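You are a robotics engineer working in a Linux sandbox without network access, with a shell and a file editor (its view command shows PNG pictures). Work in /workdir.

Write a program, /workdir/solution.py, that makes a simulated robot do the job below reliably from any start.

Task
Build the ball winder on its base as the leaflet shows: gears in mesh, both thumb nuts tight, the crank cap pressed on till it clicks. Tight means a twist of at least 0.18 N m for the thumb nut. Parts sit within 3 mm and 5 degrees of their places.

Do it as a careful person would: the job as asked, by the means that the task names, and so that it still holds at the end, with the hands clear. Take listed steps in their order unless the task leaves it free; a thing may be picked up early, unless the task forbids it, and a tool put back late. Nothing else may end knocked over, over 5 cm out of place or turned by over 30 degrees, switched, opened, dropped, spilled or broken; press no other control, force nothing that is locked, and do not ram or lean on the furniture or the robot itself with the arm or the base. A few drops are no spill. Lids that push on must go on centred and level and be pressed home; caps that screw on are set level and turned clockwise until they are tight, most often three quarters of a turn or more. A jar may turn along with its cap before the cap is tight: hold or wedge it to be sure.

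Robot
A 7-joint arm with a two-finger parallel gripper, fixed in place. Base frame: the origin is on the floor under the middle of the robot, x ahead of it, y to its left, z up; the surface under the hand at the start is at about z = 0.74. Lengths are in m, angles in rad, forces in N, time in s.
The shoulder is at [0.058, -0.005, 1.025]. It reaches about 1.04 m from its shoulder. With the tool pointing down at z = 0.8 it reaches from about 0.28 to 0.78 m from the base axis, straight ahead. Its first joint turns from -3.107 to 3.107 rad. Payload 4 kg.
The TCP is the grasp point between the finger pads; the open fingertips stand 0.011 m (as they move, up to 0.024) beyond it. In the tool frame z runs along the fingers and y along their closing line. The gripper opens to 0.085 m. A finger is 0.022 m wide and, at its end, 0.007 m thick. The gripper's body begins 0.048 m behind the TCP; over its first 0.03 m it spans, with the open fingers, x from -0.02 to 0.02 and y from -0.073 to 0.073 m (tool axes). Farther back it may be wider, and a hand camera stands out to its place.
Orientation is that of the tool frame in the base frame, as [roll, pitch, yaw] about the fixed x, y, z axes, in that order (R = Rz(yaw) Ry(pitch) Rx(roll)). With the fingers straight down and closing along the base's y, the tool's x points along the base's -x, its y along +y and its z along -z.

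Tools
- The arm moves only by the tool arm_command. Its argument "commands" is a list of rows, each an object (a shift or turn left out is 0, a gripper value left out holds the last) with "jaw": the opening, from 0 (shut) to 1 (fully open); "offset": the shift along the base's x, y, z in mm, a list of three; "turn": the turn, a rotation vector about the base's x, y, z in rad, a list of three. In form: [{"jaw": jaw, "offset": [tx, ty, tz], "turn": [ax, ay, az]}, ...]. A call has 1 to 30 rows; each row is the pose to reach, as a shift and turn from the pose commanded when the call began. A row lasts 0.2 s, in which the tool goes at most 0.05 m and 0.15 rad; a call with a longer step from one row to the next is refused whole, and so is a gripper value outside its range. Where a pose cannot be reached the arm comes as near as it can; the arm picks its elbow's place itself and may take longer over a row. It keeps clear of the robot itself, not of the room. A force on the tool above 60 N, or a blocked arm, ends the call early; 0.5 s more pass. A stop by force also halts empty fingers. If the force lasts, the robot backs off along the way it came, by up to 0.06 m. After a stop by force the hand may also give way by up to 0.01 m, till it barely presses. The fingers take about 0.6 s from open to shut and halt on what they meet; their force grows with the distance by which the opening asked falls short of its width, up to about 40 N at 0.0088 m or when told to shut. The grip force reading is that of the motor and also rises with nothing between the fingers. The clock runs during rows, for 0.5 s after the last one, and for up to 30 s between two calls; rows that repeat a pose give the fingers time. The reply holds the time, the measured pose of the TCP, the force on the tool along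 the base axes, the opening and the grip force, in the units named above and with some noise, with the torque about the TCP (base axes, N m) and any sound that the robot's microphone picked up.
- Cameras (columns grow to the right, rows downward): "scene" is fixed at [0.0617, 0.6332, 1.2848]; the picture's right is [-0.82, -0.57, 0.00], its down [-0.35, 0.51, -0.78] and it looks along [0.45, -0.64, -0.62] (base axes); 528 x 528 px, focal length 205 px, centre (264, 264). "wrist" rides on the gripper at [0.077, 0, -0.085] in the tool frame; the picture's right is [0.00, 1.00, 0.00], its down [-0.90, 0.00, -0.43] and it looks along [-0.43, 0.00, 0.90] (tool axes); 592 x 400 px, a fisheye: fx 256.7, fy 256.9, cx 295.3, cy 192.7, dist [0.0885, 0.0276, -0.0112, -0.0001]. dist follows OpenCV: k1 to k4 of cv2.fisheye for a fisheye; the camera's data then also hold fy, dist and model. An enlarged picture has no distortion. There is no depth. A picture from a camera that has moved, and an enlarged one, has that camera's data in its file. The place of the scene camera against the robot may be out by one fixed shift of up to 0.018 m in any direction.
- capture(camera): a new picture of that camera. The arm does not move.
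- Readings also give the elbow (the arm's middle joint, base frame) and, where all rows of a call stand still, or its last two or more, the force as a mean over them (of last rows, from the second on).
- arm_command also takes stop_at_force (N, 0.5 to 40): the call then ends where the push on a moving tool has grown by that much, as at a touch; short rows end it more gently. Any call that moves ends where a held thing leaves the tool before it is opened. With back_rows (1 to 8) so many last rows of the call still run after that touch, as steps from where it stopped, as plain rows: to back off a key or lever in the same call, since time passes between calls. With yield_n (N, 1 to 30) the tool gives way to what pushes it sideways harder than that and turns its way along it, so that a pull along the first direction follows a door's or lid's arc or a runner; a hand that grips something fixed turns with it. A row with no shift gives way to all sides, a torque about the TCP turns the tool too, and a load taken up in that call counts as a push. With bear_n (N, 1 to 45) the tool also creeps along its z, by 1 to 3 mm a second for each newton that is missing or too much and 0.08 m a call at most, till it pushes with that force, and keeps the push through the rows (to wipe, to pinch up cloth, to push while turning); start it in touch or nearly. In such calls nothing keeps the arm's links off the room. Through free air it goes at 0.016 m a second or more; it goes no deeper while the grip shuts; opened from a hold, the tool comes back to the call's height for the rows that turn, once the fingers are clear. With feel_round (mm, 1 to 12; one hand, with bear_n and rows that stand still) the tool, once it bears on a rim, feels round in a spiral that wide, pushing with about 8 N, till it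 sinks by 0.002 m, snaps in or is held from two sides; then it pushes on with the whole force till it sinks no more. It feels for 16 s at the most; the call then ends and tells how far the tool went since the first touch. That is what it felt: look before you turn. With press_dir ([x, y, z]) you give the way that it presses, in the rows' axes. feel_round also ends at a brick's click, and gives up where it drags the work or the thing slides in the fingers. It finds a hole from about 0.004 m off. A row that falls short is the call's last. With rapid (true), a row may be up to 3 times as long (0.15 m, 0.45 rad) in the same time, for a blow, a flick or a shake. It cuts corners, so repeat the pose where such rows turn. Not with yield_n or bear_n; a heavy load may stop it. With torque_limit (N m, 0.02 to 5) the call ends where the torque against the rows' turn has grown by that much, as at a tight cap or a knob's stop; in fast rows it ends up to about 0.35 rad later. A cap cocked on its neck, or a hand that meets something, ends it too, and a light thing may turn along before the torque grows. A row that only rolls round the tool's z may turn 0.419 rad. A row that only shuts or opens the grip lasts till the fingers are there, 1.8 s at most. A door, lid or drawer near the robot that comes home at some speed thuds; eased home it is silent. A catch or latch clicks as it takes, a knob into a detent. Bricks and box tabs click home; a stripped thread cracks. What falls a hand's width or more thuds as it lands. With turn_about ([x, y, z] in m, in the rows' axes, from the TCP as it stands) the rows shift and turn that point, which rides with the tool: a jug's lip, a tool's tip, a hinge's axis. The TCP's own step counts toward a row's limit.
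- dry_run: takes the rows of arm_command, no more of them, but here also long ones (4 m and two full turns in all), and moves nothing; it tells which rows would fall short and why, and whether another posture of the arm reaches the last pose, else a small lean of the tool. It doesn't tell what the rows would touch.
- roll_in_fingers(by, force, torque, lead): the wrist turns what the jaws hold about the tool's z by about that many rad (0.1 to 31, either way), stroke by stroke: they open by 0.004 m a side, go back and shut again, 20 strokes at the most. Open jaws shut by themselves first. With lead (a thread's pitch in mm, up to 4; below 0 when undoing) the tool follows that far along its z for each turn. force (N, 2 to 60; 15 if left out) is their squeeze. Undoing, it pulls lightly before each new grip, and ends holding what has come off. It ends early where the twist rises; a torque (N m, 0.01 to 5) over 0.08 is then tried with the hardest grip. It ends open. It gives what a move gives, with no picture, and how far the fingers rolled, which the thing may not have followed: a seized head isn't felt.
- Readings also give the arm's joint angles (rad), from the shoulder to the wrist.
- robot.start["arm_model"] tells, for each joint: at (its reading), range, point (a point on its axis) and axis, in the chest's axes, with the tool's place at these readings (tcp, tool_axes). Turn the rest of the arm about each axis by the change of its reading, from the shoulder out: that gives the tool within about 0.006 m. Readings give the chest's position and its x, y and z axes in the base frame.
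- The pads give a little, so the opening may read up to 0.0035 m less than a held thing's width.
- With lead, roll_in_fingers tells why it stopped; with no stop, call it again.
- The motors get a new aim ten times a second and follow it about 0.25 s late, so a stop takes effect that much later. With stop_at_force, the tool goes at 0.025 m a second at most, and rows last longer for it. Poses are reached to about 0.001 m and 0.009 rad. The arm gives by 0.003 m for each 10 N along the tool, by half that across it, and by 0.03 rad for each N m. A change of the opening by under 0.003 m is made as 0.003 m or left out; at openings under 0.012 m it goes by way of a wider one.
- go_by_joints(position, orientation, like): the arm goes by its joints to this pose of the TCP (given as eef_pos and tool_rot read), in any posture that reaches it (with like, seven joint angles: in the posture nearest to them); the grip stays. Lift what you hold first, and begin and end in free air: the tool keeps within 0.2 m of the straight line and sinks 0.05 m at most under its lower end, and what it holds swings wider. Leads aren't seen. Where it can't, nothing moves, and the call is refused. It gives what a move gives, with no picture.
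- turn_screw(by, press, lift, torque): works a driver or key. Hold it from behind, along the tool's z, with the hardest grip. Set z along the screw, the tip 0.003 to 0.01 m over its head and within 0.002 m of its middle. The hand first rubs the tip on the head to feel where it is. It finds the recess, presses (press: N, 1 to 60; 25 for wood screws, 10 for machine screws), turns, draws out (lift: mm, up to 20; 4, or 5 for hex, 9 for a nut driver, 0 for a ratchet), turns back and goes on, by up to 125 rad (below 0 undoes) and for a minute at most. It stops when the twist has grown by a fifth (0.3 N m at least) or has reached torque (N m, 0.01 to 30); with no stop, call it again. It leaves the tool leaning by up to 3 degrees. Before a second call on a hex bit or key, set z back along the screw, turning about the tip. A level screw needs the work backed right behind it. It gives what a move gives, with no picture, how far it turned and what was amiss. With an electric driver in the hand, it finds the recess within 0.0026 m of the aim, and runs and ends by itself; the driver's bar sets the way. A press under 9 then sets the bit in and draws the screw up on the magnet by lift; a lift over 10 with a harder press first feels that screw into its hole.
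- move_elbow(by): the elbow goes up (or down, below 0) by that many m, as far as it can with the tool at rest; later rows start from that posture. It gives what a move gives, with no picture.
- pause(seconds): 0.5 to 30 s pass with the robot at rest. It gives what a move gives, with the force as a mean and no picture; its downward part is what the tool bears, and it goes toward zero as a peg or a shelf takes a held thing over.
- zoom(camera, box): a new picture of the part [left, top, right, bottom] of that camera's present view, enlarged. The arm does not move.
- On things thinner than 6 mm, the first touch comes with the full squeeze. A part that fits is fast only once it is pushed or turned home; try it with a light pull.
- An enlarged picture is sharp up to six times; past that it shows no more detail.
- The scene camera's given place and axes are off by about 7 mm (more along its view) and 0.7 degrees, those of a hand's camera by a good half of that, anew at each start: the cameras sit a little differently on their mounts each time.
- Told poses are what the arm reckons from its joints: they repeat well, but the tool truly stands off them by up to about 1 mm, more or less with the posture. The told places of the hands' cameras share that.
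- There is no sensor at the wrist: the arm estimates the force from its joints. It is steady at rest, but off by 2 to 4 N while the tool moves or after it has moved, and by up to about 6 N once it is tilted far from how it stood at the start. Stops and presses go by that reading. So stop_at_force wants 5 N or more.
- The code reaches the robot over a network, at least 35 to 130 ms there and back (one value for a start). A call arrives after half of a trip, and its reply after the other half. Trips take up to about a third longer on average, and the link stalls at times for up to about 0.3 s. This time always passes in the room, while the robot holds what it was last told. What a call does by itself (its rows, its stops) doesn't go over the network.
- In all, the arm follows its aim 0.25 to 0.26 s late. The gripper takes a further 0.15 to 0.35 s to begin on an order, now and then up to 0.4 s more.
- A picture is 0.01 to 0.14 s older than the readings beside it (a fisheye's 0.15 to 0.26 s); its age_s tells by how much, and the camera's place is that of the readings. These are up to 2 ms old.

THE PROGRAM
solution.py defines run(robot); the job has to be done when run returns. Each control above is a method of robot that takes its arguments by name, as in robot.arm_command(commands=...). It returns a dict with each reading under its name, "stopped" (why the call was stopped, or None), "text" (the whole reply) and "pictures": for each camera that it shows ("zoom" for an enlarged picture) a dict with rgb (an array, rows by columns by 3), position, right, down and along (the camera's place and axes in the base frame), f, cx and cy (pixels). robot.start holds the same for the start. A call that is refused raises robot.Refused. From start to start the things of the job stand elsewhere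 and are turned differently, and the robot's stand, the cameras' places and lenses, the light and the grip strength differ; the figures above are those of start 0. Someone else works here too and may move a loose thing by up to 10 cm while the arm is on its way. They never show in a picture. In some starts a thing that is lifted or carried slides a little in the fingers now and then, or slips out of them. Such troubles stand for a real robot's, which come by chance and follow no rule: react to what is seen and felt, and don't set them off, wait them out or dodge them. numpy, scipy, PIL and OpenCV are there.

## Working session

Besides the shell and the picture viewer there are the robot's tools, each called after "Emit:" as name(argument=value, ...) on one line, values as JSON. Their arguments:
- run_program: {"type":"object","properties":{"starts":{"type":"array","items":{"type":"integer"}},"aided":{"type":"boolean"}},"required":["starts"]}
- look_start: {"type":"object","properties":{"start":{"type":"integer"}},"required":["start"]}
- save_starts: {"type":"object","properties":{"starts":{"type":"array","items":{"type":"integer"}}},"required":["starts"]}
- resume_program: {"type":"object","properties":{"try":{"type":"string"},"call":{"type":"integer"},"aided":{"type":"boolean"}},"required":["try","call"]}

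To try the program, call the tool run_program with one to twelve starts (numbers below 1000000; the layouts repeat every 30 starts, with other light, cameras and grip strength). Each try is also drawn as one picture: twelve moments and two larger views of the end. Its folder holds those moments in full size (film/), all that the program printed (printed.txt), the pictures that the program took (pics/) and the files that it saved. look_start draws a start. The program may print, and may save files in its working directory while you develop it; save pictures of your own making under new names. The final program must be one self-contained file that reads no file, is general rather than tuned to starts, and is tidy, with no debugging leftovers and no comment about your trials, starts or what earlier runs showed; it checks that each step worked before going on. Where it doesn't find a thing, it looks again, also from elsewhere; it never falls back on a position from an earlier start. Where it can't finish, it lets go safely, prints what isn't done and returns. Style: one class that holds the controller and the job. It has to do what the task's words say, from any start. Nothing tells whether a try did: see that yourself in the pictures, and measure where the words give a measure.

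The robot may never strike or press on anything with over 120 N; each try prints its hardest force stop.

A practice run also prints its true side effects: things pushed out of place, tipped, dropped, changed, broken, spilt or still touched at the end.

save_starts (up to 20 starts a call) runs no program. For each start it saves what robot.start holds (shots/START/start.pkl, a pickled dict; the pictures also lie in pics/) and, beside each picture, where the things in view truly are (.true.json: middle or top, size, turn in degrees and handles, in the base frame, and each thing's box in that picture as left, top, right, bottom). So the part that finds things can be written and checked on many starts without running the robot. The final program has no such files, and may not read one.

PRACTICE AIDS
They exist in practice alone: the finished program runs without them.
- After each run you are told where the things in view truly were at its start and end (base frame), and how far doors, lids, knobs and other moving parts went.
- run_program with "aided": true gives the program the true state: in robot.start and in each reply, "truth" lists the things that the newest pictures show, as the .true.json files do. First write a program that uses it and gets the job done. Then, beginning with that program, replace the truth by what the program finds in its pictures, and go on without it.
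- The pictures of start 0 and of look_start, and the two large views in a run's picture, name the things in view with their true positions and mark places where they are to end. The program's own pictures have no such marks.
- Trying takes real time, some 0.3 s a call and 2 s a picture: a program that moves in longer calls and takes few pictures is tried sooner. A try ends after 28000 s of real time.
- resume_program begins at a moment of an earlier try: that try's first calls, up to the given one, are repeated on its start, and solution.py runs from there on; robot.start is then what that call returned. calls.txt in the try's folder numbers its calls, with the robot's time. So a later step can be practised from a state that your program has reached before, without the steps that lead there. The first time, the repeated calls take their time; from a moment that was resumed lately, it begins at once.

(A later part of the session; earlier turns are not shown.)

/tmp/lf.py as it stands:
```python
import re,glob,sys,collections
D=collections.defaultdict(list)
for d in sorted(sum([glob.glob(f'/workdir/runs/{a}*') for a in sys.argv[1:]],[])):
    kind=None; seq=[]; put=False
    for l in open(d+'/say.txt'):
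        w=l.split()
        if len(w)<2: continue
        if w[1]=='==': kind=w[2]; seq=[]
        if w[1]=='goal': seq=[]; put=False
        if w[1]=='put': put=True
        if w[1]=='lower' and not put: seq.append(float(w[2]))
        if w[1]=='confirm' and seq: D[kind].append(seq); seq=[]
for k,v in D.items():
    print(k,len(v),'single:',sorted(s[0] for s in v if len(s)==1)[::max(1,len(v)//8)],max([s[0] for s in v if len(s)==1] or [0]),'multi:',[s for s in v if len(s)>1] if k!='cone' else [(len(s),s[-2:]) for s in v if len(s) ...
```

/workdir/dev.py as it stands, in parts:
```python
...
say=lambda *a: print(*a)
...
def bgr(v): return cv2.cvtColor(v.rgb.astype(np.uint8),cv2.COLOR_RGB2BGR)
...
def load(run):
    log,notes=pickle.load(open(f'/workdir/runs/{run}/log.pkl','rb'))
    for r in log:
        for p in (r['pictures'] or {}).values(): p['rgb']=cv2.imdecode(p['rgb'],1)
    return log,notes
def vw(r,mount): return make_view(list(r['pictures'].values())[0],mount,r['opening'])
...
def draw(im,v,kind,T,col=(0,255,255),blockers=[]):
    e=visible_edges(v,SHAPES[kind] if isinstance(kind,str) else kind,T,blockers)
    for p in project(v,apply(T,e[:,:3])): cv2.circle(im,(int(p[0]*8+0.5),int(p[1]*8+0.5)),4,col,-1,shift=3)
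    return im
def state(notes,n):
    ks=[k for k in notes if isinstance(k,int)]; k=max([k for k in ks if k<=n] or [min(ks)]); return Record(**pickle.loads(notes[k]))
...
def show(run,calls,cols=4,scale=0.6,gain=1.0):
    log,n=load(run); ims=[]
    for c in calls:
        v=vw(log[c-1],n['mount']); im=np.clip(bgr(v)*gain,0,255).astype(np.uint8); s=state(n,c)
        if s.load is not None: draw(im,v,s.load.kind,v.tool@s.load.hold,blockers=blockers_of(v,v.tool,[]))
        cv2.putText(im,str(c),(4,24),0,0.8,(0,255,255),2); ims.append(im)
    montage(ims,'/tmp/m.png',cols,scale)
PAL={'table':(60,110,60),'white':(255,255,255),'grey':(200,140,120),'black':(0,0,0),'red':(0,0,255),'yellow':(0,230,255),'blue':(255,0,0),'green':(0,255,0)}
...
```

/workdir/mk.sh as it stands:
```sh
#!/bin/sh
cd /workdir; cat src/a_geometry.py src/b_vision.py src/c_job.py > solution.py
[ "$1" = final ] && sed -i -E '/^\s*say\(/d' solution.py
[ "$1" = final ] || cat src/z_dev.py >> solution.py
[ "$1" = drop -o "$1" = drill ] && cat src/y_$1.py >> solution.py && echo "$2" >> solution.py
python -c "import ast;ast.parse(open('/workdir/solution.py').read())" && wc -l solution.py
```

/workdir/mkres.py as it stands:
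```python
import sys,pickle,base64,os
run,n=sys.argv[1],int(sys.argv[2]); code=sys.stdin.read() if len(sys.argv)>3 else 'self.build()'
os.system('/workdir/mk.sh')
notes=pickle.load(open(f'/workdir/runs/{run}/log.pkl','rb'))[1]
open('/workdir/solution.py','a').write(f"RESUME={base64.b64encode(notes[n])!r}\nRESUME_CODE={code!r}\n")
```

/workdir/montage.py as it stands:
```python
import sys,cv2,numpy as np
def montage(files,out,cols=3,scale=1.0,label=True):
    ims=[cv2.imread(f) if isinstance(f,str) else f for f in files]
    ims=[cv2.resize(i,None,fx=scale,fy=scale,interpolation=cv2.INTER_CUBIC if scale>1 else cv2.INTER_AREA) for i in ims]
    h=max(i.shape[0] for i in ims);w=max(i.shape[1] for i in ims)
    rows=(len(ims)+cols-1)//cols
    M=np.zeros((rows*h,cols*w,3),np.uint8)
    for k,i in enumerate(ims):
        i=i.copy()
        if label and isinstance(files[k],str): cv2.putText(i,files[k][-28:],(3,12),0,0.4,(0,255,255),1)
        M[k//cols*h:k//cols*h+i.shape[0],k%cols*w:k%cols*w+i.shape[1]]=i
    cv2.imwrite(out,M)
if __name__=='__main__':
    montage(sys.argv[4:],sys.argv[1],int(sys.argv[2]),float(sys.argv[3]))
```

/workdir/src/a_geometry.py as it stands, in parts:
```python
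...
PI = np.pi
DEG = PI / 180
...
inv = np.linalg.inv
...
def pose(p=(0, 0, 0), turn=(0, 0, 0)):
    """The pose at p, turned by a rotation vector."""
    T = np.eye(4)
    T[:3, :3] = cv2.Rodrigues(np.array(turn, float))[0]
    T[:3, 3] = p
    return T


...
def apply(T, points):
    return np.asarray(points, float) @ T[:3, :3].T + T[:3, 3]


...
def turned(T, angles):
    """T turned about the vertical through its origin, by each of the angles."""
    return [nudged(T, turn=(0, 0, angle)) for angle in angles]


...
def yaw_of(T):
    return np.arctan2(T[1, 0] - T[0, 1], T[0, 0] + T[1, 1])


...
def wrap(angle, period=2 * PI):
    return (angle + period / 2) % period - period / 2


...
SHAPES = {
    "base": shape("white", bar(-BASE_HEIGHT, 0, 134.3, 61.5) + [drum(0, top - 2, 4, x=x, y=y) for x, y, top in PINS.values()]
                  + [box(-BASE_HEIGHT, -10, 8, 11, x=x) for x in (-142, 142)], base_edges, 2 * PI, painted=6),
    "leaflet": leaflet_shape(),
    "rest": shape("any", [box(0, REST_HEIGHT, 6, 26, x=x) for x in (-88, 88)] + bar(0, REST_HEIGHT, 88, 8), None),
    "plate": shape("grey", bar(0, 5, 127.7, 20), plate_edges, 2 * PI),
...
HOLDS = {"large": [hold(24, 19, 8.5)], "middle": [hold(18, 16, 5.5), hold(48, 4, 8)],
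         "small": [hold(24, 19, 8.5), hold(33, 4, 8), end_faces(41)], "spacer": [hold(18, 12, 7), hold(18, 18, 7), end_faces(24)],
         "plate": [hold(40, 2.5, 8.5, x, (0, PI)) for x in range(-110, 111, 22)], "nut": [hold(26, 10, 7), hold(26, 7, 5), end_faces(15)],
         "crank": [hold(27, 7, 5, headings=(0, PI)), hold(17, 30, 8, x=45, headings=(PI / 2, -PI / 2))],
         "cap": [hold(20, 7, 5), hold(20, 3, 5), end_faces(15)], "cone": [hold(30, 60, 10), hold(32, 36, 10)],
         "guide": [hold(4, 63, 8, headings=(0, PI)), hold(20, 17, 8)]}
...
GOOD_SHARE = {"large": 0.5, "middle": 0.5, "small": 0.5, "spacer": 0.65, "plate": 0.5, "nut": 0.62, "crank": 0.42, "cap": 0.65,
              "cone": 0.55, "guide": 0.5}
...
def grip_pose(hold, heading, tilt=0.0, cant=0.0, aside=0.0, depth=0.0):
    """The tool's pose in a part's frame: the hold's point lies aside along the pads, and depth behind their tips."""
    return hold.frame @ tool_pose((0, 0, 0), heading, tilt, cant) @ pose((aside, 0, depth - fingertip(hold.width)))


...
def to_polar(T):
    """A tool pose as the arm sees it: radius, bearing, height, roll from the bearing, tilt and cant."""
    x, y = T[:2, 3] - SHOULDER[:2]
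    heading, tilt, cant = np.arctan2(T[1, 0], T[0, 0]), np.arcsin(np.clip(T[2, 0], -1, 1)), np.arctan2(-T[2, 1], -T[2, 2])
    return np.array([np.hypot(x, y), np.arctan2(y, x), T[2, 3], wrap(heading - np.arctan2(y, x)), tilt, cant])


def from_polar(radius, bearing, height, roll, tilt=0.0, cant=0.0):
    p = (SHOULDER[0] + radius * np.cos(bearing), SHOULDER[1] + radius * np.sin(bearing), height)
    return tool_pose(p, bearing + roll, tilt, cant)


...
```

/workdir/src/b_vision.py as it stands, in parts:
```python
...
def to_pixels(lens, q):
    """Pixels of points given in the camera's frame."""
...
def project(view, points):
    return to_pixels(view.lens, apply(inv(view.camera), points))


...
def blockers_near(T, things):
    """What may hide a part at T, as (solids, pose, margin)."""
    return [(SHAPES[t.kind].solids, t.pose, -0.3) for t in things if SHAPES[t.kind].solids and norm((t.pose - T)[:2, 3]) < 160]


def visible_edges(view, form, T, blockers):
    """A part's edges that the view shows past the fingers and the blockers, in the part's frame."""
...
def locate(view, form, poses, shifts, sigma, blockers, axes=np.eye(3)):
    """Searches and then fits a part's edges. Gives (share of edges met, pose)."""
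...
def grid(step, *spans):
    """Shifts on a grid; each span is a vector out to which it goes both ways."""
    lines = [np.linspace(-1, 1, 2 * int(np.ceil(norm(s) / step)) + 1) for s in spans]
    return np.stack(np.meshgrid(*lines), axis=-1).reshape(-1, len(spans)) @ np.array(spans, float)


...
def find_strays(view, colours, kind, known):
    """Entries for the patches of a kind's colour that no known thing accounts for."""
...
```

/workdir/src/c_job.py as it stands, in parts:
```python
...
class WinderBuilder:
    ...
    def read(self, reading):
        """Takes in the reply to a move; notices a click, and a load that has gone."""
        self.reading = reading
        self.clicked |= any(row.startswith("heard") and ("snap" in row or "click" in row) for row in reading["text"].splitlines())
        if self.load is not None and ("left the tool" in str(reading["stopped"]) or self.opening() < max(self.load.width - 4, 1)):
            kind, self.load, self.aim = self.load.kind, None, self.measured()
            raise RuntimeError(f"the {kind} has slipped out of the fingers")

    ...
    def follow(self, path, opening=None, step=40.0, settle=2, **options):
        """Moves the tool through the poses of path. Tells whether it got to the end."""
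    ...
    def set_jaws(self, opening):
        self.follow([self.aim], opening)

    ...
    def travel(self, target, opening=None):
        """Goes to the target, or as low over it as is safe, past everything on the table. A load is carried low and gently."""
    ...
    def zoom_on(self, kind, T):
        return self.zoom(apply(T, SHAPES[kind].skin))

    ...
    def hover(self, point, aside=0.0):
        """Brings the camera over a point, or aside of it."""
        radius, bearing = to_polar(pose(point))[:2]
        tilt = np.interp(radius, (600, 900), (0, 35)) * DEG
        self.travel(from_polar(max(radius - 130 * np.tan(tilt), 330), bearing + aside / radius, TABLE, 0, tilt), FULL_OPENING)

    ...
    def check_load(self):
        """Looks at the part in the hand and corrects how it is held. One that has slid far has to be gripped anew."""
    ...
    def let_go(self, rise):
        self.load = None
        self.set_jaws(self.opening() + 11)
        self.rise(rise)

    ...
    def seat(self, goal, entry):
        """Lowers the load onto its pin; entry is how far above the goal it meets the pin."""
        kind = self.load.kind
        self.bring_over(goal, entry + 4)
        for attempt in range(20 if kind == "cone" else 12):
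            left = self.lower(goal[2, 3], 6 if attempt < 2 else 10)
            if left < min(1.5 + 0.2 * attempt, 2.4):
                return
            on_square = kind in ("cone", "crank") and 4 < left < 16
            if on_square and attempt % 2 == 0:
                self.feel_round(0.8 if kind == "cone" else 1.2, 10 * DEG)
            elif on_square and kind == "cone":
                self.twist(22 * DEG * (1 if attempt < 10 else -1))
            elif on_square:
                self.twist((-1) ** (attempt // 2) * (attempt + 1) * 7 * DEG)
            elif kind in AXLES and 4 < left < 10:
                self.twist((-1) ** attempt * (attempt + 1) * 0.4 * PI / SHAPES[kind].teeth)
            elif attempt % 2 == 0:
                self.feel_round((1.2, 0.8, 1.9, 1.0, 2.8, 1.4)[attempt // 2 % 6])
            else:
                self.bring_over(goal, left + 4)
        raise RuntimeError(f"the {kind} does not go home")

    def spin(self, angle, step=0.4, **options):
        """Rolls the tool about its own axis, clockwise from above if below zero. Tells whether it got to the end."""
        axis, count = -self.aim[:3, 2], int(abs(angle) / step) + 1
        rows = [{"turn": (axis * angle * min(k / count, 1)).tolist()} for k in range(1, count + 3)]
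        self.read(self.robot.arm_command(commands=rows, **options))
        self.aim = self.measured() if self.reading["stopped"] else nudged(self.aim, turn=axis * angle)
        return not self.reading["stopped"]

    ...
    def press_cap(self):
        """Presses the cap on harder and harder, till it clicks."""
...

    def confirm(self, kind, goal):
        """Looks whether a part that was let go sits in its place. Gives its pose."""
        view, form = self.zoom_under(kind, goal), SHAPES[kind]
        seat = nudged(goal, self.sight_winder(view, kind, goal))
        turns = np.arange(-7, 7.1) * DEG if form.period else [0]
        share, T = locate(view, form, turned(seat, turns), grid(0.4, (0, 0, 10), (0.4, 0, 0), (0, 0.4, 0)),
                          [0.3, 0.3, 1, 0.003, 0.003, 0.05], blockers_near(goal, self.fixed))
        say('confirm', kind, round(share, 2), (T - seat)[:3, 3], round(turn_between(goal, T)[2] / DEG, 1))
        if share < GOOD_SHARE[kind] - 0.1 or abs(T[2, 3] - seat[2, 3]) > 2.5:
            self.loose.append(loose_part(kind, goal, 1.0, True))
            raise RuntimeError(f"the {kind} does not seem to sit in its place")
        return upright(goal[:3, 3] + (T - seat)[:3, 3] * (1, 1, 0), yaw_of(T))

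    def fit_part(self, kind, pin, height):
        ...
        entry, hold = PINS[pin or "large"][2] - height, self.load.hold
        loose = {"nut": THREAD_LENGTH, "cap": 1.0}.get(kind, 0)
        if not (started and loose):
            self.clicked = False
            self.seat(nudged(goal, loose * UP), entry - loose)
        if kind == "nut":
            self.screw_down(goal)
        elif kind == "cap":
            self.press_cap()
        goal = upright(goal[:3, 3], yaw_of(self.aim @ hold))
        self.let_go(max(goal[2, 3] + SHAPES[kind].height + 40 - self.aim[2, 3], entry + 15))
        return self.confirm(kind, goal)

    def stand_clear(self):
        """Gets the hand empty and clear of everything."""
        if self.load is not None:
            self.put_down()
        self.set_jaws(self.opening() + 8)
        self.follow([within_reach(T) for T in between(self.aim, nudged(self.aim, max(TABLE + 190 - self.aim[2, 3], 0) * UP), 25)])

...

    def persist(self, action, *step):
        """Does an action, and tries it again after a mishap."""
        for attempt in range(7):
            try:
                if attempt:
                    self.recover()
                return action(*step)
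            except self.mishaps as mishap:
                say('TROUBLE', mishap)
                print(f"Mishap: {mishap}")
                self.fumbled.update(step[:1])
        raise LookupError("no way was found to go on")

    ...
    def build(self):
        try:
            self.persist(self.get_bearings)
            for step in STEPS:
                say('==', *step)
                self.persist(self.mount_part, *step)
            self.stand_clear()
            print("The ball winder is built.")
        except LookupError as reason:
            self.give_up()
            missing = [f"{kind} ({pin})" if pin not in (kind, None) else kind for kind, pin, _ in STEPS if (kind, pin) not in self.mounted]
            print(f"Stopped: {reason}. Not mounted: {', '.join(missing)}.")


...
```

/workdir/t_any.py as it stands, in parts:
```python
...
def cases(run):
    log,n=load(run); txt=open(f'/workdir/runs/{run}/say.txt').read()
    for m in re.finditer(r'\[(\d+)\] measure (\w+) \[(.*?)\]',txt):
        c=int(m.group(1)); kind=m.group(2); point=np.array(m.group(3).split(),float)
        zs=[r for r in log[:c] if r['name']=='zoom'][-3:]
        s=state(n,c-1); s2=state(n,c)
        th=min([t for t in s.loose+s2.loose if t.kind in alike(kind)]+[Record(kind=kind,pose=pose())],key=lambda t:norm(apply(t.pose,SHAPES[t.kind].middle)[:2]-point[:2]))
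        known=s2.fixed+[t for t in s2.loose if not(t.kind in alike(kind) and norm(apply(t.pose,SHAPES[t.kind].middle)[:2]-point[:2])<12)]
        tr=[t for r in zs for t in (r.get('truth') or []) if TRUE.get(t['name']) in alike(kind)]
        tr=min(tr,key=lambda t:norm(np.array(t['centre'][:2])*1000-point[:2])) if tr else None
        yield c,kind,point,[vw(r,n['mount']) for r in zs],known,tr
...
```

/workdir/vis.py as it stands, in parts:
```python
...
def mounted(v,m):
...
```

```bash
cd /workdir; python brief.py 037 2>&1 | cut -c1-130
```

```text
##### 037_start11
-- plate None 24
[141] DROP plate [-141 99 50]
[154] measured plate 0.1 [671.2 179.22 773.46] 64 82 TRUE plate [678, 195, 753] 17
[169] survey
[177] measured plate 0.88 [678.48 195.74 751.38] 17 -95 TRUE plate [678, 195, 753] 17
[177] take plate [652 19 772 65 -2 -14] 52 True 160
[190] confirm plate 0.89 [ 0.56 -0.47 0.64] -0.1
-- crank large 29.5
[408] DROP crank [ 109 -118 64]
[422] measured crank 0.78 [506.28 -86.08 758.89] 94 85 TRUE crank [488, -61, 753] 90
[422] take crank [430 -4 772 -9 -0 -8] 29 False 481
[427] put down crank 90 [469 29 776 75 -5 0 ]
[439] measured crank 0.77 [502.2 271.55 757.19] 90 -152 TRUE crank [491, 243, 753] 90
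[439] take crank [464 28 772 -96 -25 10 ] 29 False 260
[444] put down crank 7 [434 29 777 -44 58 -0 ]
[457] measured crank 0.8 [471.01 250.44 740.33] 1 -106 TRUE crank [466, 231, 764] 0
[458] take crank [481 31 769 41 -0 -0 ] 39 True 37
[472] confirm crank 0.67 [-0.37 0.01 -0.45] -0.1
last step guide corner 0
##### 037_start15
-- middle middle 2
[58] TROUBLE the fingers did not close on the middle
[70] measured middle 0.88 [608.56 334.99 740.19] 0 -12 TRUE middle [608, 337, 750] 0
[71] take middle [642 31 774 -13 -0 -0 ] 30 True 4
[85] confirm middle 0.86 [ 0.05 -0.35 -0.29] -0.3
-- plate None 24
[166] DROP plate [-32 23 96]
[179] measured plate 0.75 [617.13 27.29 768.04] 36 -84 TRUE plate [619, 29, 770] 36
[179] take plate [579 -8 785 -76 0 -17] 51 False 281
[184] TROUBLE the plate has slipped out of the fingers
[203] survey
[211] measured plate 0.81 [629.51 27.32 764.52] 26 -74 TRUE plate [631, 29, 766] 26
[211] take plate [583 0 781 -73 1 -25 ] 52 True 152
[225] confirm plate 0.9 [ 0.39 -0.4 0.38] 0.2
-- crank large 29.5
[414] DROP crank [77 75 85]
[427] measured crank 0.82 [698.64 -65.45 740.3 ] 2 -99 TRUE crank [696, -83, 764] 0
[428] take crank [641 -5 769 87 -0 0 ] 39 True 41
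[442] confirm crank 0.6 [-0.36 0.12 0.63] 0.1
-- cap large 44
[452] DROP cap [102 54 73 ]
[465] measured cap 0.75 [ 765.1 -136.37 740.03] 3 36 TRUE cap [767, -135, 748] 0
[466] take cap [ 718 -10 770 -148 -0 0 ] 32 True 73
[482] confirm cap 0.89 [-0.36 0.08 -0.25] 0.0
-- guide corner 0
[512] TROUBLE the guide has slipped out of the fingers
[524] measured guide 0.85 [ 684.09 -239.24 741.09] 0 -13 TRUE guide [685, -238, 791] 0
[525] take guide [668 -20 819 7 -0 -0 ] 16 True 0
[538] confirm guide 0.81 [0.39 0.27 0.06] -2.8
last step guide corner 0
##### 037_start20
-- plate None 24
[143] DROP plate [-43 32 97]
[156] measured plate 0.84 [622.88 143.73 770.89] 11 -84 TRUE plate [623, 145, 773] 11
[156] take plate [587 18 790 77 0 -4] 52 True 144
[170] confirm plate 0.85 [ 0.22 -0.03 0.58] -0.2
-- nut right 29
[180] DROP nut [157 1 87]
[193] measured nut 0.8 [ 544.27 -100.27 760.86] 179 16 TRUE nut [545, -99, 752] 180
[193] take nut [507 -11 772 4 -34 -0] 38 False 420
[198] put down nut 90 [518 -36 765 81 55 0 ]
[211] measured nut 0.82 [ 483.69 -297.79 752.91] 89 34 TRUE nut [490, -292, 753] 90
[211] take nut [521 -32 771 68 -33 -8] 38 False 146
[216] put down nut 0 [446 -29 764 -45 55 -0 ]
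[230] measured nut 0.92 [ 453.45 -240.88 740.46] 1 -3 TRUE nut [454, -240, 747] 0
[231] take nut [460 -31 770 -1 0 -0 ] 38 True 26
[309] confirm nut 0.91 [ 0.13 -0.38 -0.89] -2.2
-- nut left 29
[317] measured nut 0.89 [664.27 61.23 740.38] 1 30 TRUE nut [665, 63, 747] 0
[318] take nut [607 5 770 -4 -0 0 ] 38 True 30
[324] TROUBLE the nut has slipped out of the fingers
[337] measured nut 0.82 [744.14 117.87 755.59] 178 -14 TRUE nut [745, 119, 747] 180
[337] take nut [681 9 768 17 48 -2] 38 False 467
[342] put down nut 90 [583 -14 767 74 -40 -0 ]
[355] measured nut 0.86 [ 614.49 -152.01 752.78] 89 5 TRUE nut [611, -157, 753] 90
[355] take nut [567 -17 771 -99 -33 5] 38 False 155
[360] put down nut 0 [564 -18 764 33 55 -0 ]
[370] joints [0.106, 0.892, 0.88, 1.241, 2.464, -1.304, -2.693] [-0.316, 0.421, -0.01, 1.473, -0.003, 1.246, 0.0]
[378] measured nut 0.91 [ 614.29 -173.36 740.31] 0 4 TRUE nut [615, -172, 747] 0
[379] take nut [580 -17 770 6 0 -0 ] 38 True 26
[457] confirm nut 0.88 [-0.07 -0.04 -0.47] -2.2
-- cap large 44
[487] DROP cap [217 2 57 ]
[500] measured cap 0.75 [ 625.83 -148.66 749.28] 90 -70 TRUE cap [632, -142, 749] 89
[500] take cap [593 -13 771 59 -14 6] 32 False 176
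[505] put down cap 20 [588 -14 764 44 55 -0 ]
[519] measured cap 0.73 [ 643.82 -140.26 740.54] 2 24 TRUE cap [645, -139, 748] 0
[520] take cap [600 -13 770 7 -0 -0 ] 32 True 30
[536] confirm cap 0.83 [-0.04 -0.04 0.16] -0.0
-- cone small 30
[589] TROUBLE the cone does not go home
[589] put down cone 0 [400 20 813 -5 -0 0 ]
[605] measured cone 0.81 [434.31 140.73 740.43] 0 20 TRUE cone [435, 142, 784] 0
[606] take cone [399 20 813 -0 -0 -0 ] 42 True 0
[622] confirm cone 0.86 [0.27 0.22 0.29] 0.0
-- guide corner 0
[632] DROP guide [-46 77 115]
[645] measured guide 0.85 [690.92 98.93 749.24] 90 12 TRUE guide [732, 70, 749] 90
[645] take guide [649 7 772 -45 0 4] 32 False 421
[650] put down guide 90 [524 -17 773 -72 0 -0 ]
[663] measured guide 0.78 [ 560.61 -137.92 747.81] 90 -43 TRUE guide [563, -188, 749] 90
[663] take guide [526 -17 770 -70 -35 1] 32 False 147
[668] put down guide 0 [499 -16 764 -28 55 -0 ]
[681] measured guide 0.78 [ 555.7 -154.37 740.88] 0 17 TRUE guide [556, -153, 791] 0
[682] take guide [518 -17 819 -14 0 -0 ] 16 True 0
[688] TROUBLE the guide has slipped out of the fingers
[700] measured guide 0.85 [673.32 12.75 740.92] 0 -14 TRUE guide [674, 14, 791] 0
[701] take guide [612 1 819 -15 0 -0 ] 16 True 0
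[714] confirm guide 0.81 [ 0.03 0.02 -1.12] -3.4
last step guide corner 0
##### 037_start24
-- plate None 24
[153] DROP plate [-108 78 58]
[166] measured plate 0.84 [661. 311.55 754.88] 6 -90 TRUE plate [662, 310, 757] 7
[166] take plate [698 30 776 59 -0 -0] 52 True 131
[182] confirm plate 0.88 [-0.06 0.05 -0.16] -0.1
-- cone small 30
[404] DROP cone [139 12 158]
[417] measured cone 0.85 [650.9 -74.5 774.64] 104 -79 TRUE cone [610, -87, 764] 104
[417] take cone [553 -9 773 19 53 7] 44 False 107
[422] put down cone 10 [521 -11 791 -48 -40 -0 ]
[437] measured cone 0.92 [567.14 -91.87 740.15] 0 -9 TRUE cone [567, -93, 784] 0
[438] take cone [515 -10 813 1 0 -0 ] 42 True 0
[455] confirm cone 0.87 [0.24 0.35 0.53] -0.0
last step guide corner 0
##### 037_start3
-- spacer left 0
[119] measured spacer 0.71 [ 917.7 -135. 741.09] 1 -17 TRUE spacer [919, -136, 752] 0
[120] take spacer [859 -9 771 37 40 -0 ] 30 False 56
[125] put down spacer 0 [668 -7 771 -7 39 -0 ]
[134] take spacer [681 -7 772 -7 -0 -0 ] 30 True 21
[155] confirm spacer 0.78 [ 0.04 -0.14 -1.21] -0.0
-- plate None 24
[165] DROP plate [-3 7 86]
[179] measured plate 0.82 [718.13 109.24 739.56] 3 -90 TRUE plate [719, 108, 742] 180
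[180] TROUBLE there is no room to grip the plate
[193] measured plate 0.83 [717.9 109.38 739.67] 2 -90 TRUE plate [719, 108, 742] 180
[194] TROUBLE there is no room to grip the plate
[206] measured plate 0.81 [717.85 109.35 739.75] 2 -90 TRUE plate [719, 108, 742] 180
[207] TROUBLE there is no room to grip the plate
[219] measured plate 0.81 [717.88 109.4 739.55] 2 -90 TRUE plate [719, 108, 742] 180
[220] TROUBLE there is no room to grip the plate
[232] measured plate 0.82 [717.91 109.21 739.68] 2 -90 TRUE plate [719, 108, 742] 180
[233] TROUBLE there is no room to grip the plate
[245] measured plate 0.82 [717.78 109.26 739.53] 2 -90 TRUE plate [719, 108, 742] 180
[246] TROUBLE there is no room to grip the plate
last step plate None 24
##### 037_start6
-- plate None 24
[150] DROP plate [-184 45 53]
[163] measured plate 0.79 [690.91 238.54 762.29] 16 -88 TRUE plate [692, 239, 764] 16
[163] take plate [676 20 777 66 15 12 ] 52 True 88
[177] confirm plate 0.77 [-0.31 -0.02 0.23] -0.7
-- nut left 29
[264] DROP nut [-87 6 106]
[277] measured nut 0.7 [614.31 141.37 761.58] 43 -2 TRUE nut [610, 142, 767] 44
[277] take nut [556 14 784 -15 8 2] 38 False 80
[282] put down nut 0 [543 28 767 -13 -35 -0 ]
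[295] measured nut 0.84 [528.59 261.12 740.63] 5 7 TRUE nut [528, 261, 747] 0
[296] take nut [535 29 770 -6 -0 -0 ] 38 True 26
[378] confirm nut 0.92 [-0.02 0.02 -0.44] 2.1
last step guide corner 0
```

```bash
cd /workdir; awk '/== cone/{f=1} /== guide/{f=0} f' runs/037_start20/say.txt | grep -v ' fit ' | cut -c1-150 | head -70; python /tmp/lf.py 037; python /tmp/lf.py 033
```

```text
[536] == cone small 30
[539] examine cone [0.73] [513.86 -99.75 740.  ] -0.0 moved [-0.35 -1.14]
[539] take cone [464.69 -12.4  813.74  -2.6   -0.    -0.  ] 42.0 True 0
[543] width 29.5 44.4
[544] held 0.67 [-0.24 -0.1  73.64] planned [-0.   -0.   73.74] turn [0.07 0.03 0.  ]
[544] goal [546.94  16.4  859.6   -1.4   -0.03  -0.07]
[546] load 0.67 0.69 [0.06 0.17 0.  ] -0.0
[546] sight 0.88 [-0.03 -0.07 -0.  ]
[546] align [ -0.61   0.44 -22.97] [-1.13  0.69 -0.48]
[548] load 0.67 0.68 [0.01 0.01 0.  ] -0.0
[548] sight 0.79 [0.2 0.3 0. ]
[548] align [0.74 0.22 0.01] [-1.15  0.35 -0.57]
[550] lower 13.2 [1.0, -0.8, 1.1] stopped in row 13: the force o
[552] lower 12.9 [0.4, -1.4, 1.0] stopped in row 4: the force on
[554] lower 13.0 [-1.2, 1.6, 0.6] stopped in row 8: the force on
[556] lower 13.0 [-0.1, 0.3, 3.3] stopped in row 6: the force on
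[558] lower 5.1 [1.5, 0.0, 0.5] stopped in row 11: the force o
[560] lower 4.7 [-0.9, 0.3, 3.1] stopped in row 4: the force on
[562] lower 5.1 [-0.2, -0.8, 0.6] stopped in row 6: the force on
[564] lower 4.8 [-1.8, -0.2, 13.6] 
[566] lower 5.0 [0.0, 0.2, 1.8] stopped in row 4: the force on
[568] lower 4.9 [-0.9, 0.1, 13.7] 
[570] lower 4.9 [1.4, -0.3, 0.4] stopped in row 4: the force on
[572] lower 4.9 [-1.5, 0.5, 13.9] 
[574] lower 4.8 [1.5, 0.4, 0.8] stopped in row 4: the force on
[576] lower 5.0 [-1.2, -1.3, 14.6] 
[578] lower 5.1 [-1.1, -0.7, 3.1] stopped in row 4: the force on
[580] lower 5.1 [0.8, -1.0, 1.3] stopped in row 4: the force on
[582] lower 5.0 [0.9, 0.2, 0.3] stopped in row 6: the force on
[584] lower 5.0 [0.7, -0.9, 2.9] stopped in row 4: the force on
[586] lower 5.0 [1.9, -0.7, 0.4] stopped in row 6: the force on
[588] lower 4.9 [0.9, -0.4, 1.2] stopped in row 4: the force on
[589] TROUBLE the cone does not go home
[589] put down cone 0 [400.22  20.68 813.68  -5.68  -0.03   0.  ]
[591] lower 5.2 [0.7, -0.2, 1.8] stopped in row 30: the force o
[597] recovered [('cone', [434.0, 141.0], 0.99), ('guide', [655.0, -299.0], 0.88)]
[605] measure cone [434.24 141.22 777.  ]
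[605] measured cone 0.81 [434.31 140.73 740.43] 0 20
[606] examine cone [0.79] [434.07 140.9  740.  ] 20.4 moved [-0.27  0.1 ]
[606] take cone [399.73  20.64 813.74  -0.27  -0.    -0.  ] 42.0 True 0
[610] width 29.5 43.4
[611] held 0.91 [-0.08  0.13 72.97] planned [ 0.   -0.   73.74] turn [-0.22 -0.   -0.  ]
[611] goal [546.74  16.38 858.93  -1.38   0.     0.22]
[613] load 0.91 0.88 [ 0.01 -0.03 -0.  ] 0.0
[613] sight 0.82 [-0.06  0.02 -0.  ]
[613] align [ -0.12  -0.02 -23.14] [ 4.77  1.55 -1.14]
[615] load 0.91 0.86 [-0.    0.01 -0.  ] -0.0
[615] sight 0.78 [0.15 0.17 0.  ]
[615] align [-0.19  0.36  0.13] [-3.65 -1.07 -1.47]
[617] lower 12.1 [1.4, -0.5, 2.0] stopped in row 14: the force o
[619] lower -0.2 [0.8, -0.4, 0.3] 
[622] sight 0.8 [ 0.03  0.06 -0.  ]
[622] confirm cone 0.86 [0.27 0.22 0.29] 0.0
large 6 single: [0.3, 0.6, 0.7, 0.8, 0.8] 0.8 multi: [[52.2, 52.3, 0.2]]
middle 6 single: [-0.1, -0.1, 0.0, -0.0, 0.1, 0.3] 0.3 multi: []
small 6 single: [-0.0, 0.4, 0.5, 0.5] 0.5 multi: [[52.2, 0.4], [31.9, -0.0]]
spacer 12 single: [-0.1, -0.0, 0.3] 0.3 multi: [[27.2, 26.8, 26.9, 0.3], [26.8, 0.3], [27.3, 0.4], [26.8, 0.2], [27.6, 27.6, 0.6], [26.8, 0.4], [41.3, 26.0, 25.4, -1.2], [26.8, -0.3], [26.5, -0.1]]
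plate 5 single: [-0.2, 0.5, 0.7, 0.7] 0.7 multi: [[3.8, 1.1]]
nut 10 single: [-0.4, 0.0, 0.1, 0.1, 0.2, 0.4, 0.5, 0.5, 0.6, 0.6] 0.6 multi: []
crank 5 single: [0.5, 0.5, 0.7, 1.2, 1.5] 1.5 multi: []
cap 5 single: [-0.4, -0.2, -0.0, 0.1, 0.2] 0.2 multi: []
cone 5 single: [0.7] 0.7 multi: [(2, [13.3, 0.5]), (2, [12.1, -0.2]), (2, [13.3, 0.5]), (3, [13.2, -0.0])]
guide 5 single: [-0.1, 0.1, 0.3, 0.3, 0.5] 0.5 multi: []
large 6 single: [0.4, 0.4, 0.5, 0.6, 0.8, 0.8] 0.8 multi: []
middle 5 single: [-0.2, 0.2, 0.2, 0.2, 0.3] 0.3 multi: []
small 5 single: [0.0, 0.1, 0.3, 0.3, 0.4] 0.4 multi: []
spacer 10 single: [-0.2, -0.2, 0.0, -0.0, 0.1, 0.2, 0.4] 0.4 multi: [[27.3, 26.4, 27.2, 26.7, 26.8, 0.0], [26.6, -0.0], [27.4, 26.7, 27.1, 0.4]]
plate 2 single: [1.4] 1.4 multi: [[1.6, 0.0]]
nut 4 single: [0.4, 0.4, 0.4, 0.5] 0.5 multi: []
crank 2 single: [0.4, 0.7] 0.7 multi: []
cap 2 single: [0.1, 0.3] 0.3 multi: []
cone 2 single: [] 0 multi: [(4, [13.5, 0.4]), (2, [13.7, 0.7])]
guide 2 single: [0.2, 0.4] 0.4 multi: []
```

```bash
cd /workdir; python - <<'E'
from dev import *
import re
ims=[]
for run in ('037_start20','037_start15','037_start6'):
    log,n=load(run); txt=open(f'runs/{run}/say.txt').read(); seg=txt[txt.index('== cone'):txt.index('== guide')]
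    c=int(re.findall(r'\[(\d+)\] load',seg)[-1]); s=state(n,c); v=vw(log[c-1],n['mount'])
    im=bgr(v); draw(im,v,'crank',s.mounted['crank','large'].pose); ims.append(im)
    print(project(v,apply(s.mounted['crank','large'].pose,SHAPES['crank'].skin)).mean(axis=0), to_pixels(s.lens, apply(inv(v.tool@n['mount']),apply(s.mounted['crank','large'].pose,SHAPES['crank'].skin))).max(axis=0))
montage(ims,'/tmp/m.png',3,0.6)
E
```

```text
[576.99 343.03] [436.52 289.01]
[626.09 264.36] [443.04 268.07]
[587.18 339.5 ] [427.83 290.25]
```

View /tmp/m.png

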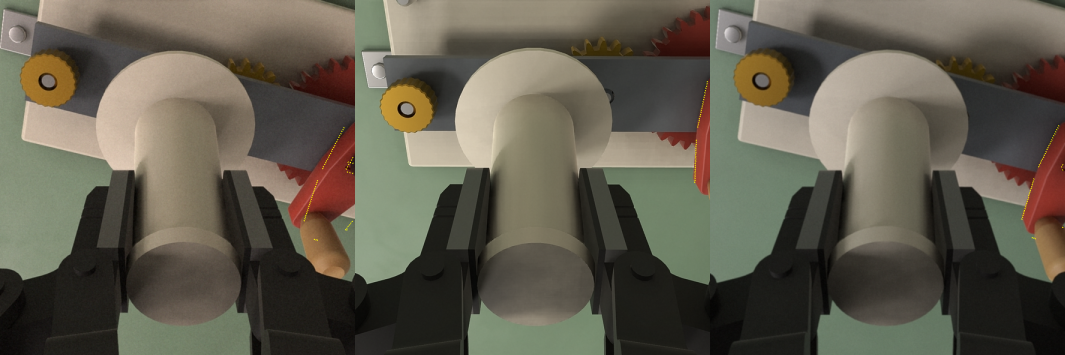

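```bash
cd /workdir; python - <<'E'
p='src/c_job.py'; s=open(p).read()
s=s.replace('''            if left < min(1.5 + 0.2 * attempt, 2.4):
                return
''','''            if left < min(1.5 + 0.2 * attempt, 2.4):
                return
            if attempt % 3 == 2:
                self.check_load()
''')
s=s.replace('''    def confirm(self, kind, goal):''','''    def point_crank(self):
        """Turns the seated cone, and with it the gears, till the crank points forward as in the leaflet."""
        crank = self.mounted["crank", "large"]
        blockers = blockers_near(crank.pose, [t for t in self.fixed if t is not crank])
        for _ in range(3):
            share, T = locate(self.zoom_on("crank", crank.pose), SHAPES["crank"], turned(crank.pose, np.arange(-40, 41, 2) * DEG),
                              grid(0.5, (1.5, 0, 0), (0, 1.5, 0)), [1, 1, 0, 0, 0, 0.05], blockers)
            error = wrap(yaw_of(self.base) - PI / 2 - yaw_of(T))
            say('crank', round(share, 2), round(error / DEG, 1))
            if share < 0.35 or abs(error) < 1.5 * DEG:
                return
            self.spin(np.clip(error * SHAPES["large"].teeth / SHAPES["small"].teeth, -0.7, 0.7), 0.15)

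    def confirm(self, kind, goal):''')
s=s.replace('''            self.press_cap()
''','''            self.press_cap()
        elif kind == "cone":
            self.point_crank()
''')
open(p,'w').write(s)
E
echo "
for st in STEPS[10:]: self.persist(self.mount_part,*st)
self.stand_clear()" | python mkres.py 037_start20 536 x
```

```text
1828 solution.py
```

Emit:
resume_program(try="037_start20", call=536, aided=true)

```text
start 20: the program ran to its end; ended at 1335 s after 56 calls; force stops 0; side effects: none; picture: runs/038_start20/film.png
truly, at the start (base frame, m): large gear middle [0.431, 0.134, 0.76], turned -179.0 degrees; middle gear middle [0.568, 0.363, 0.75], turned 115.0 degrees; small gear middle [0.409, 0.254, 0.76], turned 154.0 degrees; bridge plate middle [0.702, 0.369, 0.754], turned -102.0 degrees; spacer middle [0.634, -0.079, 0.752], turned 122.0 degrees; spacer middle [0.506, 0.08, 0.752], turned -74.0 degrees; crank middle [0.349, -0.159, 0.764], turned 89.0 degrees; winding cone middle [0.519, -0.096, 0.784], turned 42.0 degrees; yarn guide middle [0.656, -0.297, 0.791], turned -125.0 degrees; thumb nut middle [0.665, 0.063, 0.747], turned 38.0 degrees; thumb nut middle [0.495, -0.353, 0.747], turned -34.0 degrees; crank cap middle [0.552, -0.244, 0.748], turned 179.0 degrees
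truly, at the end (base frame, m): large gear middle [0.585, 0.055, 0.779], turned 94.0 degrees; middle gear middle [0.585, 0.118, 0.768], turned 150.0 degrees; bridge plate middle [0.585, 0.1, 0.782], turned -90.0 degrees; crank middle [0.563, 0.054, 0.809], turned -176.0 degrees; winding cone middle [0.585, 0.156, 0.83], turned 144.0 degrees; yarn guide middle [0.632, 0.218, 0.807], turned -90.0 degrees; thumb nut middle [0.585, 0.215, 0.792], turned -36.0 degrees; thumb nut middle [0.585, -0.015, 0.792], turned -140.0 degrees; crank cap middle [0.585, 0.055, 0.808], turned -124.0 degrees; plate rest middle [0.702, 0.369, 0.746], turned -102.0 degrees; leaflet middle [0.875, 0.135, 0.873], turned -92.0 degrees
cpu 20 calls 56 time 1335.2
```

```bash
cd /workdir; grep -v ' fit ' runs/038_start20/say.txt | cut -c1-150
```

```text
[3] examine cone [0.69] [513.83 -99.93 740.  ] -0.0 moved [-0.17 -1.  ]
[3] take cone [464.7  -12.42 813.74  -2.58  -0.    -0.  ] 42.0 True 0
[7] width 29.5 44.2
[8] held 0.8 [ 0.46 -0.07 73.92] planned [-0.   -0.   73.74] turn [-0.01  0.17  0.  ]
[8] goal [546.43  16.39 859.88  -1.39  -0.17   0.01]
[10] load 0.8 0.88 [ 0.03  0.05 -0.  ] -0.0
[10] sight 0.84 [ 0.13  0.12 -0.  ]
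[10] align [  0.27   0.08 -23.32] [-1.54  1.47  2.69]
[12] load 0.8 0.84 [0.   0.01 0.  ] 0.0
[12] sight 0.79 [-0.03  0.27  0.  ]
[12] align [0.19 0.02 0.33] [ 7.71 -0.73  2.46]
[14] lower 12.9 [0.7, -0.4, 0.8] stopped in row 13: the force o
[16] lower 12.9 [0.8, 0.5, 1.0] stopped in row 4: the force on
[18] lower 13.0 [0.4, -0.4, -0.2] stopped in row 7: the force on
[19] load 0.8 0.81 [-0.02  0.03 -0.  ] 0.0
[21] lower 13.1 [0.1, 0.9, 1.9] stopped in row 5: the force on
[23] lower 15.2 [0.7, 1.4, -0.5] stopped in row 6: the force on
[25] lower 4.1 [-0.6, 0.1, 2.5] stopped in row 10: the force o
[26] load 0.8 0.35 [-0.27 -0.32  0.  ] -0.0
[26]   slid? 0.94 [ 0.03 -0.39  3.78] [0.32 0.99 0.  ]
[28] lower 0.3 [-0.9, 0.2, 1.9] 
[29] crank 0.44 2.7
[31] crank 0.24 40.4
[34] sight 0.89 [-0.17  0.12 -0.  ]
[34] confirm cone 0.84 [-0.21  0.41  0.43] -0.0
[37] examine guide [0.72] [ 654.54 -298.26  740.  ] 142.7 moved [ 0.11 -1.08]
[37] take guide [665.16 -26.64 819.38 -10.69   0.    -0.  ] 16.0 True 0
[41] width 4.0 40.1
[42] held 0.76 [-0.18 -0.   78.71] planned [-0.   -0.   79.38] turn [-0.02 -0.21 -0.  ]
[42] goal [611.07  20.78 834.67 -20.78   0.21   0.02]
[45] load 0.76 0.84 [-0.04 -0.02 -0.  ] 0.0
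[45] sight 0.8 [-0.17  0.15  0.  ]
[45] align [ -0.05  -0.42 -39.41] [-1.8  -2.18 -1.71]
[47] load 0.76 0.81 [ 0.   -0.03  0.  ] 0.0
[47] sight 0.9 [-0.18  0.37 -0.  ]
[47] align [-0.14  1.03  0.28] [-1.9  -2.32 -1.21]
[49] load 0.76 0.82 [-0. -0. -0.] 0.0
[49] sight 0.87 [-0.03  0.03 -0.  ]
[49] align [-0.28 -0.09  0.53] [3.39 2.25 5.51]
[51] lower 0.1 [-0.9, 0.4, 3.4] 
[54] sight 0.79 [-0.03  0.5  -0.  ]
[54] confirm guide 0.79 [ 0.39  0.04 -0.04] -1.1
```

```bash
cd /workdir; cat > /tmp/ck.py <<'E'
from dev import *
ims=[]
run='038_start20'; log,n=load(run)
for c in (29,31):
    s=state(n,c); v=vw(log[c-1],n['mount']); crank=s.mounted['crank','large']
    bl=blockers_near(crank.pose,[t for t in s.fixed if t.kind!='crank'])
    print([ (t['name'],t['yaw']) for t in log[c-1]['truth'] if 'crank'==t['name'] or 'large' in t['name']], yaw_of(crank.pose)/DEG, crank.pose[:3,3])
    sh,T=locate(v,SHAPES['crank'],turned(crank.pose,np.arange(-40,41,2)*DEG),grid(0.5,(1.5,0,0),(0,1.5,0)),[1,1,0,0,0,0.05],bl)
    print(sh,yaw_of(T)/DEG,len(visible_edges(v,SHAPES['crank'],T,bl)))
    im=np.clip(bgr(v)*1.5,0,255).astype(np.uint8); draw(im,v,'crank',T,blockers=bl); ims.append(im)
montage(ims,'/tmp/m.png',2,1)
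E
python /tmp/ck.py
```

```text
[('large gear', 91.0), ('crank', -179.0)] 179.7343673019387 [583.98  53.82 785.46]
0.43617021276595747 177.32917660916735 94
[('large gear', 94.0), ('crank', -176.0)] 179.7343673019387 [583.98  53.82 785.46]
0.24358974358974358 139.64457049774802 78
```

View /tmp/m.png

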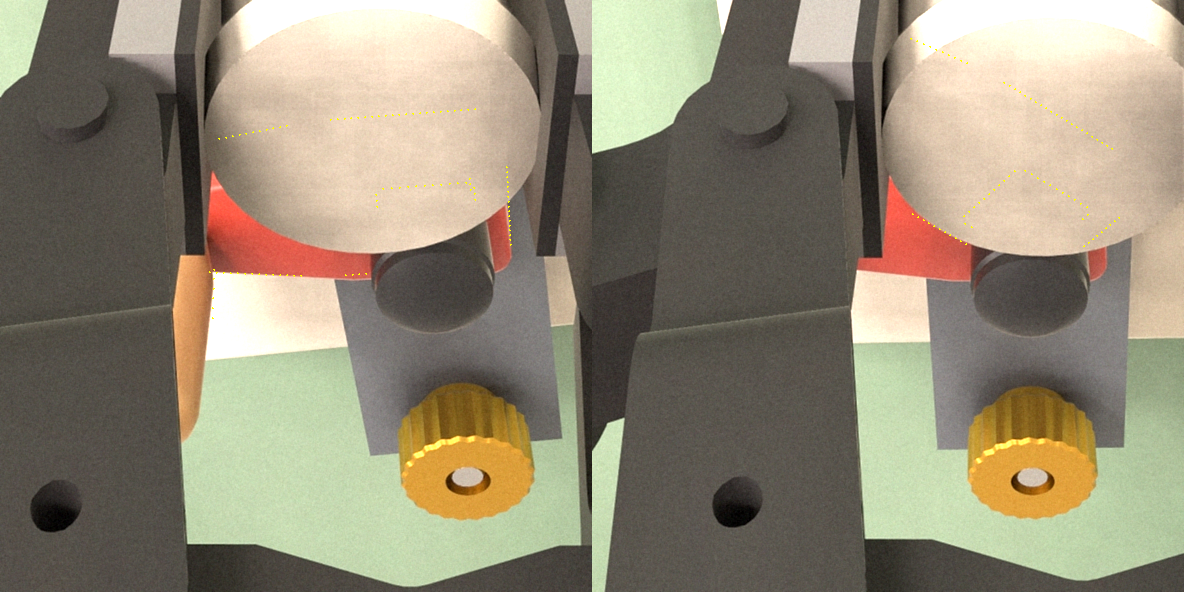

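```bash
cd /workdir; python - <<'E'
p='src/c_job.py'; s=open(p).read()
a=s.index('    def point_crank(self):'); b=s.index('    def confirm(self, kind, goal):')
s=s[:a]+s[b:]
s=s.replace('''        elif kind == "cone":
            self.point_crank()
''','')
s=s.replace('''    def persist(self, action, *step):''','''    def point_crank(self):
        """Seating the cone can turn the gears. Turns them back by the cone, till the crank points as in the leaflet."""
        crank, cone, hold = self.mounted["crank", "large"], self.mounted["cone", "small"], HOLDS["cone"][0]
        grip = from_polar(*to_polar(cone.pose @ grip_pose(hold, 0, depth=hold.depths[0]))[:3], 0)
        for _ in range(4):
            self.hover(crank.pose[:3, 3])
            share, T = locate(self.zoom_on("crank", crank.pose), SHAPES["crank"], turned(crank.pose, np.arange(-44, 45, 2) * DEG),
                              grid(0.5, (2, 0, 0), (0, 2, 0)), [1, 1, 0, 0, 0, 0.05],
                              blockers_near(crank.pose, [t for t in self.fixed if t is not crank]))
            error = wrap(yaw_of(self.base) - PI / 2 - yaw_of(T))
            say('crank', round(share, 2), round(error / DEG, 1))
            if share < GOOD_SHARE["crank"] or abs(error) < 2.5 * DEG:
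                return
            self.travel(grip, hold.width + 12)
            if self.follow([grip], stop_at_force=8):
                self.set_jaws(0)
                self.spin(np.clip(error * SHAPES["large"].teeth / SHAPES["small"].teeth, -0.7, 0.7), 0.15)
            self.let_go(60)

    def persist(self, action, *step):''')
s=s.replace('''                self.persist(self.mount_part, *step)
            self.stand_clear()
''','''                self.persist(self.mount_part, *step)
            self.persist(self.point_crank)
            self.stand_clear()
''')
open(p,'w').write(s)
E
tail -3 runs/037_start20/say.txt | cut -c1-100
echo "
self.mounted['guide','corner']=Record(kind='guide',pose=self.goals('guide','corner',0)[0]); self.fixed.append(self.mounted['guide','corner'])
self.persist(self.point_crank)
self.stand_clear()" | python mkres.py 037_start20 714 x
```

```text
[711] lower 0.1 [-1.6, -0.8, 4.3] 
[714] sight 0.74 [-0.27  0.1  -0.  ]
[714] confirm guide 0.81 [ 0.03  0.02 -1.12] -3.4
1833 solution.py
```

Emit:
resume_program(try="037_start20", call=714, aided=true)

```text
start 20: the program ran to its end; ended at 1648 s after 6 calls; force stops 0; side effects: none; picture: runs/039_start20/film.png
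truly, at the start (base frame, m): large gear middle [0.431, 0.134, 0.76], turned -179.0 degrees; middle gear middle [0.568, 0.363, 0.75], turned 115.0 degrees; small gear middle [0.409, 0.254, 0.76], turned 154.0 degrees; bridge plate middle [0.702, 0.369, 0.754], turned -102.0 degrees; spacer middle [0.634, -0.079, 0.752], turned 122.0 degrees; spacer middle [0.506, 0.08, 0.752], turned -74.0 degrees; crank middle [0.349, -0.159, 0.764], turned 89.0 degrees; winding cone middle [0.519, -0.096, 0.784], turned 42.0 degrees; yarn guide middle [0.656, -0.297, 0.791], turned -125.0 degrees; thumb nut middle [0.665, 0.063, 0.747], turned 38.0 degrees; thumb nut middle [0.495, -0.353, 0.747], turned -34.0 degrees; crank cap middle [0.552, -0.244, 0.748], turned 179.0 degrees
truly, at the end (base frame, m): large gear middle [0.585, 0.055, 0.778], turned 70.0 degrees; middle gear middle [0.585, 0.118, 0.768], turned -162.0 degrees; bridge plate middle [0.585, 0.1, 0.782], turned -90.0 degrees; crank middle [0.565, 0.062, 0.809], turned 160.0 degrees; winding cone middle [0.585, 0.156, 0.83], turned 65.0 degrees; yarn guide middle [0.644, 0.02, 0.763], turned -149.0 degrees; thumb nut middle [0.585, 0.215, 0.792], turned -36.0 degrees; thumb nut middle [0.585, -0.015, 0.792], turned -140.0 degrees; crank cap middle [0.585, 0.055, 0.808], turned -124.0 degrees; leaflet middle [0.875, 0.135, 0.873], turned -92.0 degrees; plate rest middle [0.702, 0.369, 0.746], turned -102.0 degrees
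Mishap: the arm stopped on its way: None
IndexError: list index out of range
cpu 0 calls 6 time 1648.4
```

```bash
cd /workdir; grep -v ' fit ' runs/039_start20/say.txt | cut -c1-150; python - <<'E'
from dev import *
log,n=load('039_start20')
for r in log:
    if r['name']=='zoom': print(r['n'],[ (t['name'],t['yaw']) for t in r['truth'] if 'crank'==t['name'] or 'large' in t['name']])
E
```

```text
[1] TROUBLE the arm stopped on its way: None
Traceback (most recent call last):
  File "solution.py", line 1822, in run
    exec(RESUME_CODE, globals() | {'self': w})
    ~~~~^^^^^^^^^^^^^^^^^^^^^^^^^^^^^^^^^^^^^^
  File "<string>", line 3, in <module>
  File "solution.py", line 1741, in persist
    self.recover()
    ~~~~~~~~~~~~^^
  File "solution.py", line 1704, in recover
    self.note(self.capture())
    ~~~~~~~~~^^^^^^^^^^^^^^^^
  File "solution.py", line 1239, in note
    found += find_strays(view, colours, wanted[0], self.fixed + [t for t in self.loose + found if t.sure or t.score > 0.6])
                                        ~~~~~~^^^
IndexError: list index out of range
```

```bash
cd /workdir; python - <<'E'
from dev import *
log,n=load('039_start20'); log0,n0=load('037_start20')
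print('orig at 713',log0[712]['eef_pos'])
for r in log: print(r['n'],r['name'],r.get('eef_pos'),r['kw'].get('commands',[{}])[-1].get('offset'),[(t['name'],t['centre']) for t in (r.get('truth') or []) if 'guide' in t['name']])
E
sed -n '1,3p;712,722p' runs/039_start20/calls.txt | cut -c1-160; python - <<'E'
p='/workdir/src/c_job.py'; s=open(p).read()
s=s.replace('''        found += find_strays(view, colours, wanted[0], self.fixed + [t for t in self.loose + found if t.sure or t.score > 0.6])
''','''        if wanted:
            found += find_strays(view, colours, wanted[0], self.fixed + [t for t in self.loose + found if t.sure or t.score > 0.6])
''')
open(p,'w').write(s)
E
```

```text
orig at 713 [0.6322, 0.217, 0.8956]
1 arm_command [0.5604, 0.0974, 0.9137] [-47.44351157087738, -163.09664523474214, -7.87475184756704] [('yarn guide', [0.644, 0.02, 0.763])]
2 arm_command [0.5602, 0.0976, 0.9135] [0.0, 0.0, 0.0] [('yarn guide', [0.644, 0.02, 0.763])]
3 arm_command [0.5603, 0.0976, 0.9301] [0.0, 0.0, 16.300000000000068] [('yarn guide', [0.644, 0.02, 0.763])]
4 arm_command [0.5602, 0.0971, 0.8968] [-1.1368683772161603e-13, -1.4210854715202004e-14, -32.8590921757758] [('yarn guide', [0.644, 0.02, 0.763])]
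5 move_elbow [0.5602, 0.0973, 0.897] None [('yarn guide', [0.644, 0.02, 0.763])]
6 capture None None [('yarn guide', [0.644, 0.02, 0.763])]
1 4.6 s arm_command
2 6.4 s arm_command
3 6.4 s capture
712 1635.6 s arm_command
713 1637.2 s arm_command
714 1637.2 s zoom
715 1641.5 s arm_command
716 1642.7 s arm_command
717 1643.8 s arm_command
718 1646.8 s arm_command
719 1648.4 s move_elbow
720 1648.4 s capture
```

```bash
cd /workdir; echo "
self.mounted['cone','small']=Record(kind='cone',pose=self.goals('cone','cone' and 'small',30)[0]); self.fixed.append(self.mounted['cone','small'])
self.persist(self.mount_part,*STEPS[11])
self.persist(self.point_crank)
self.stand_clear()" | python mkres.py 037_start20 622 x
```

```text
1834 solution.py
```

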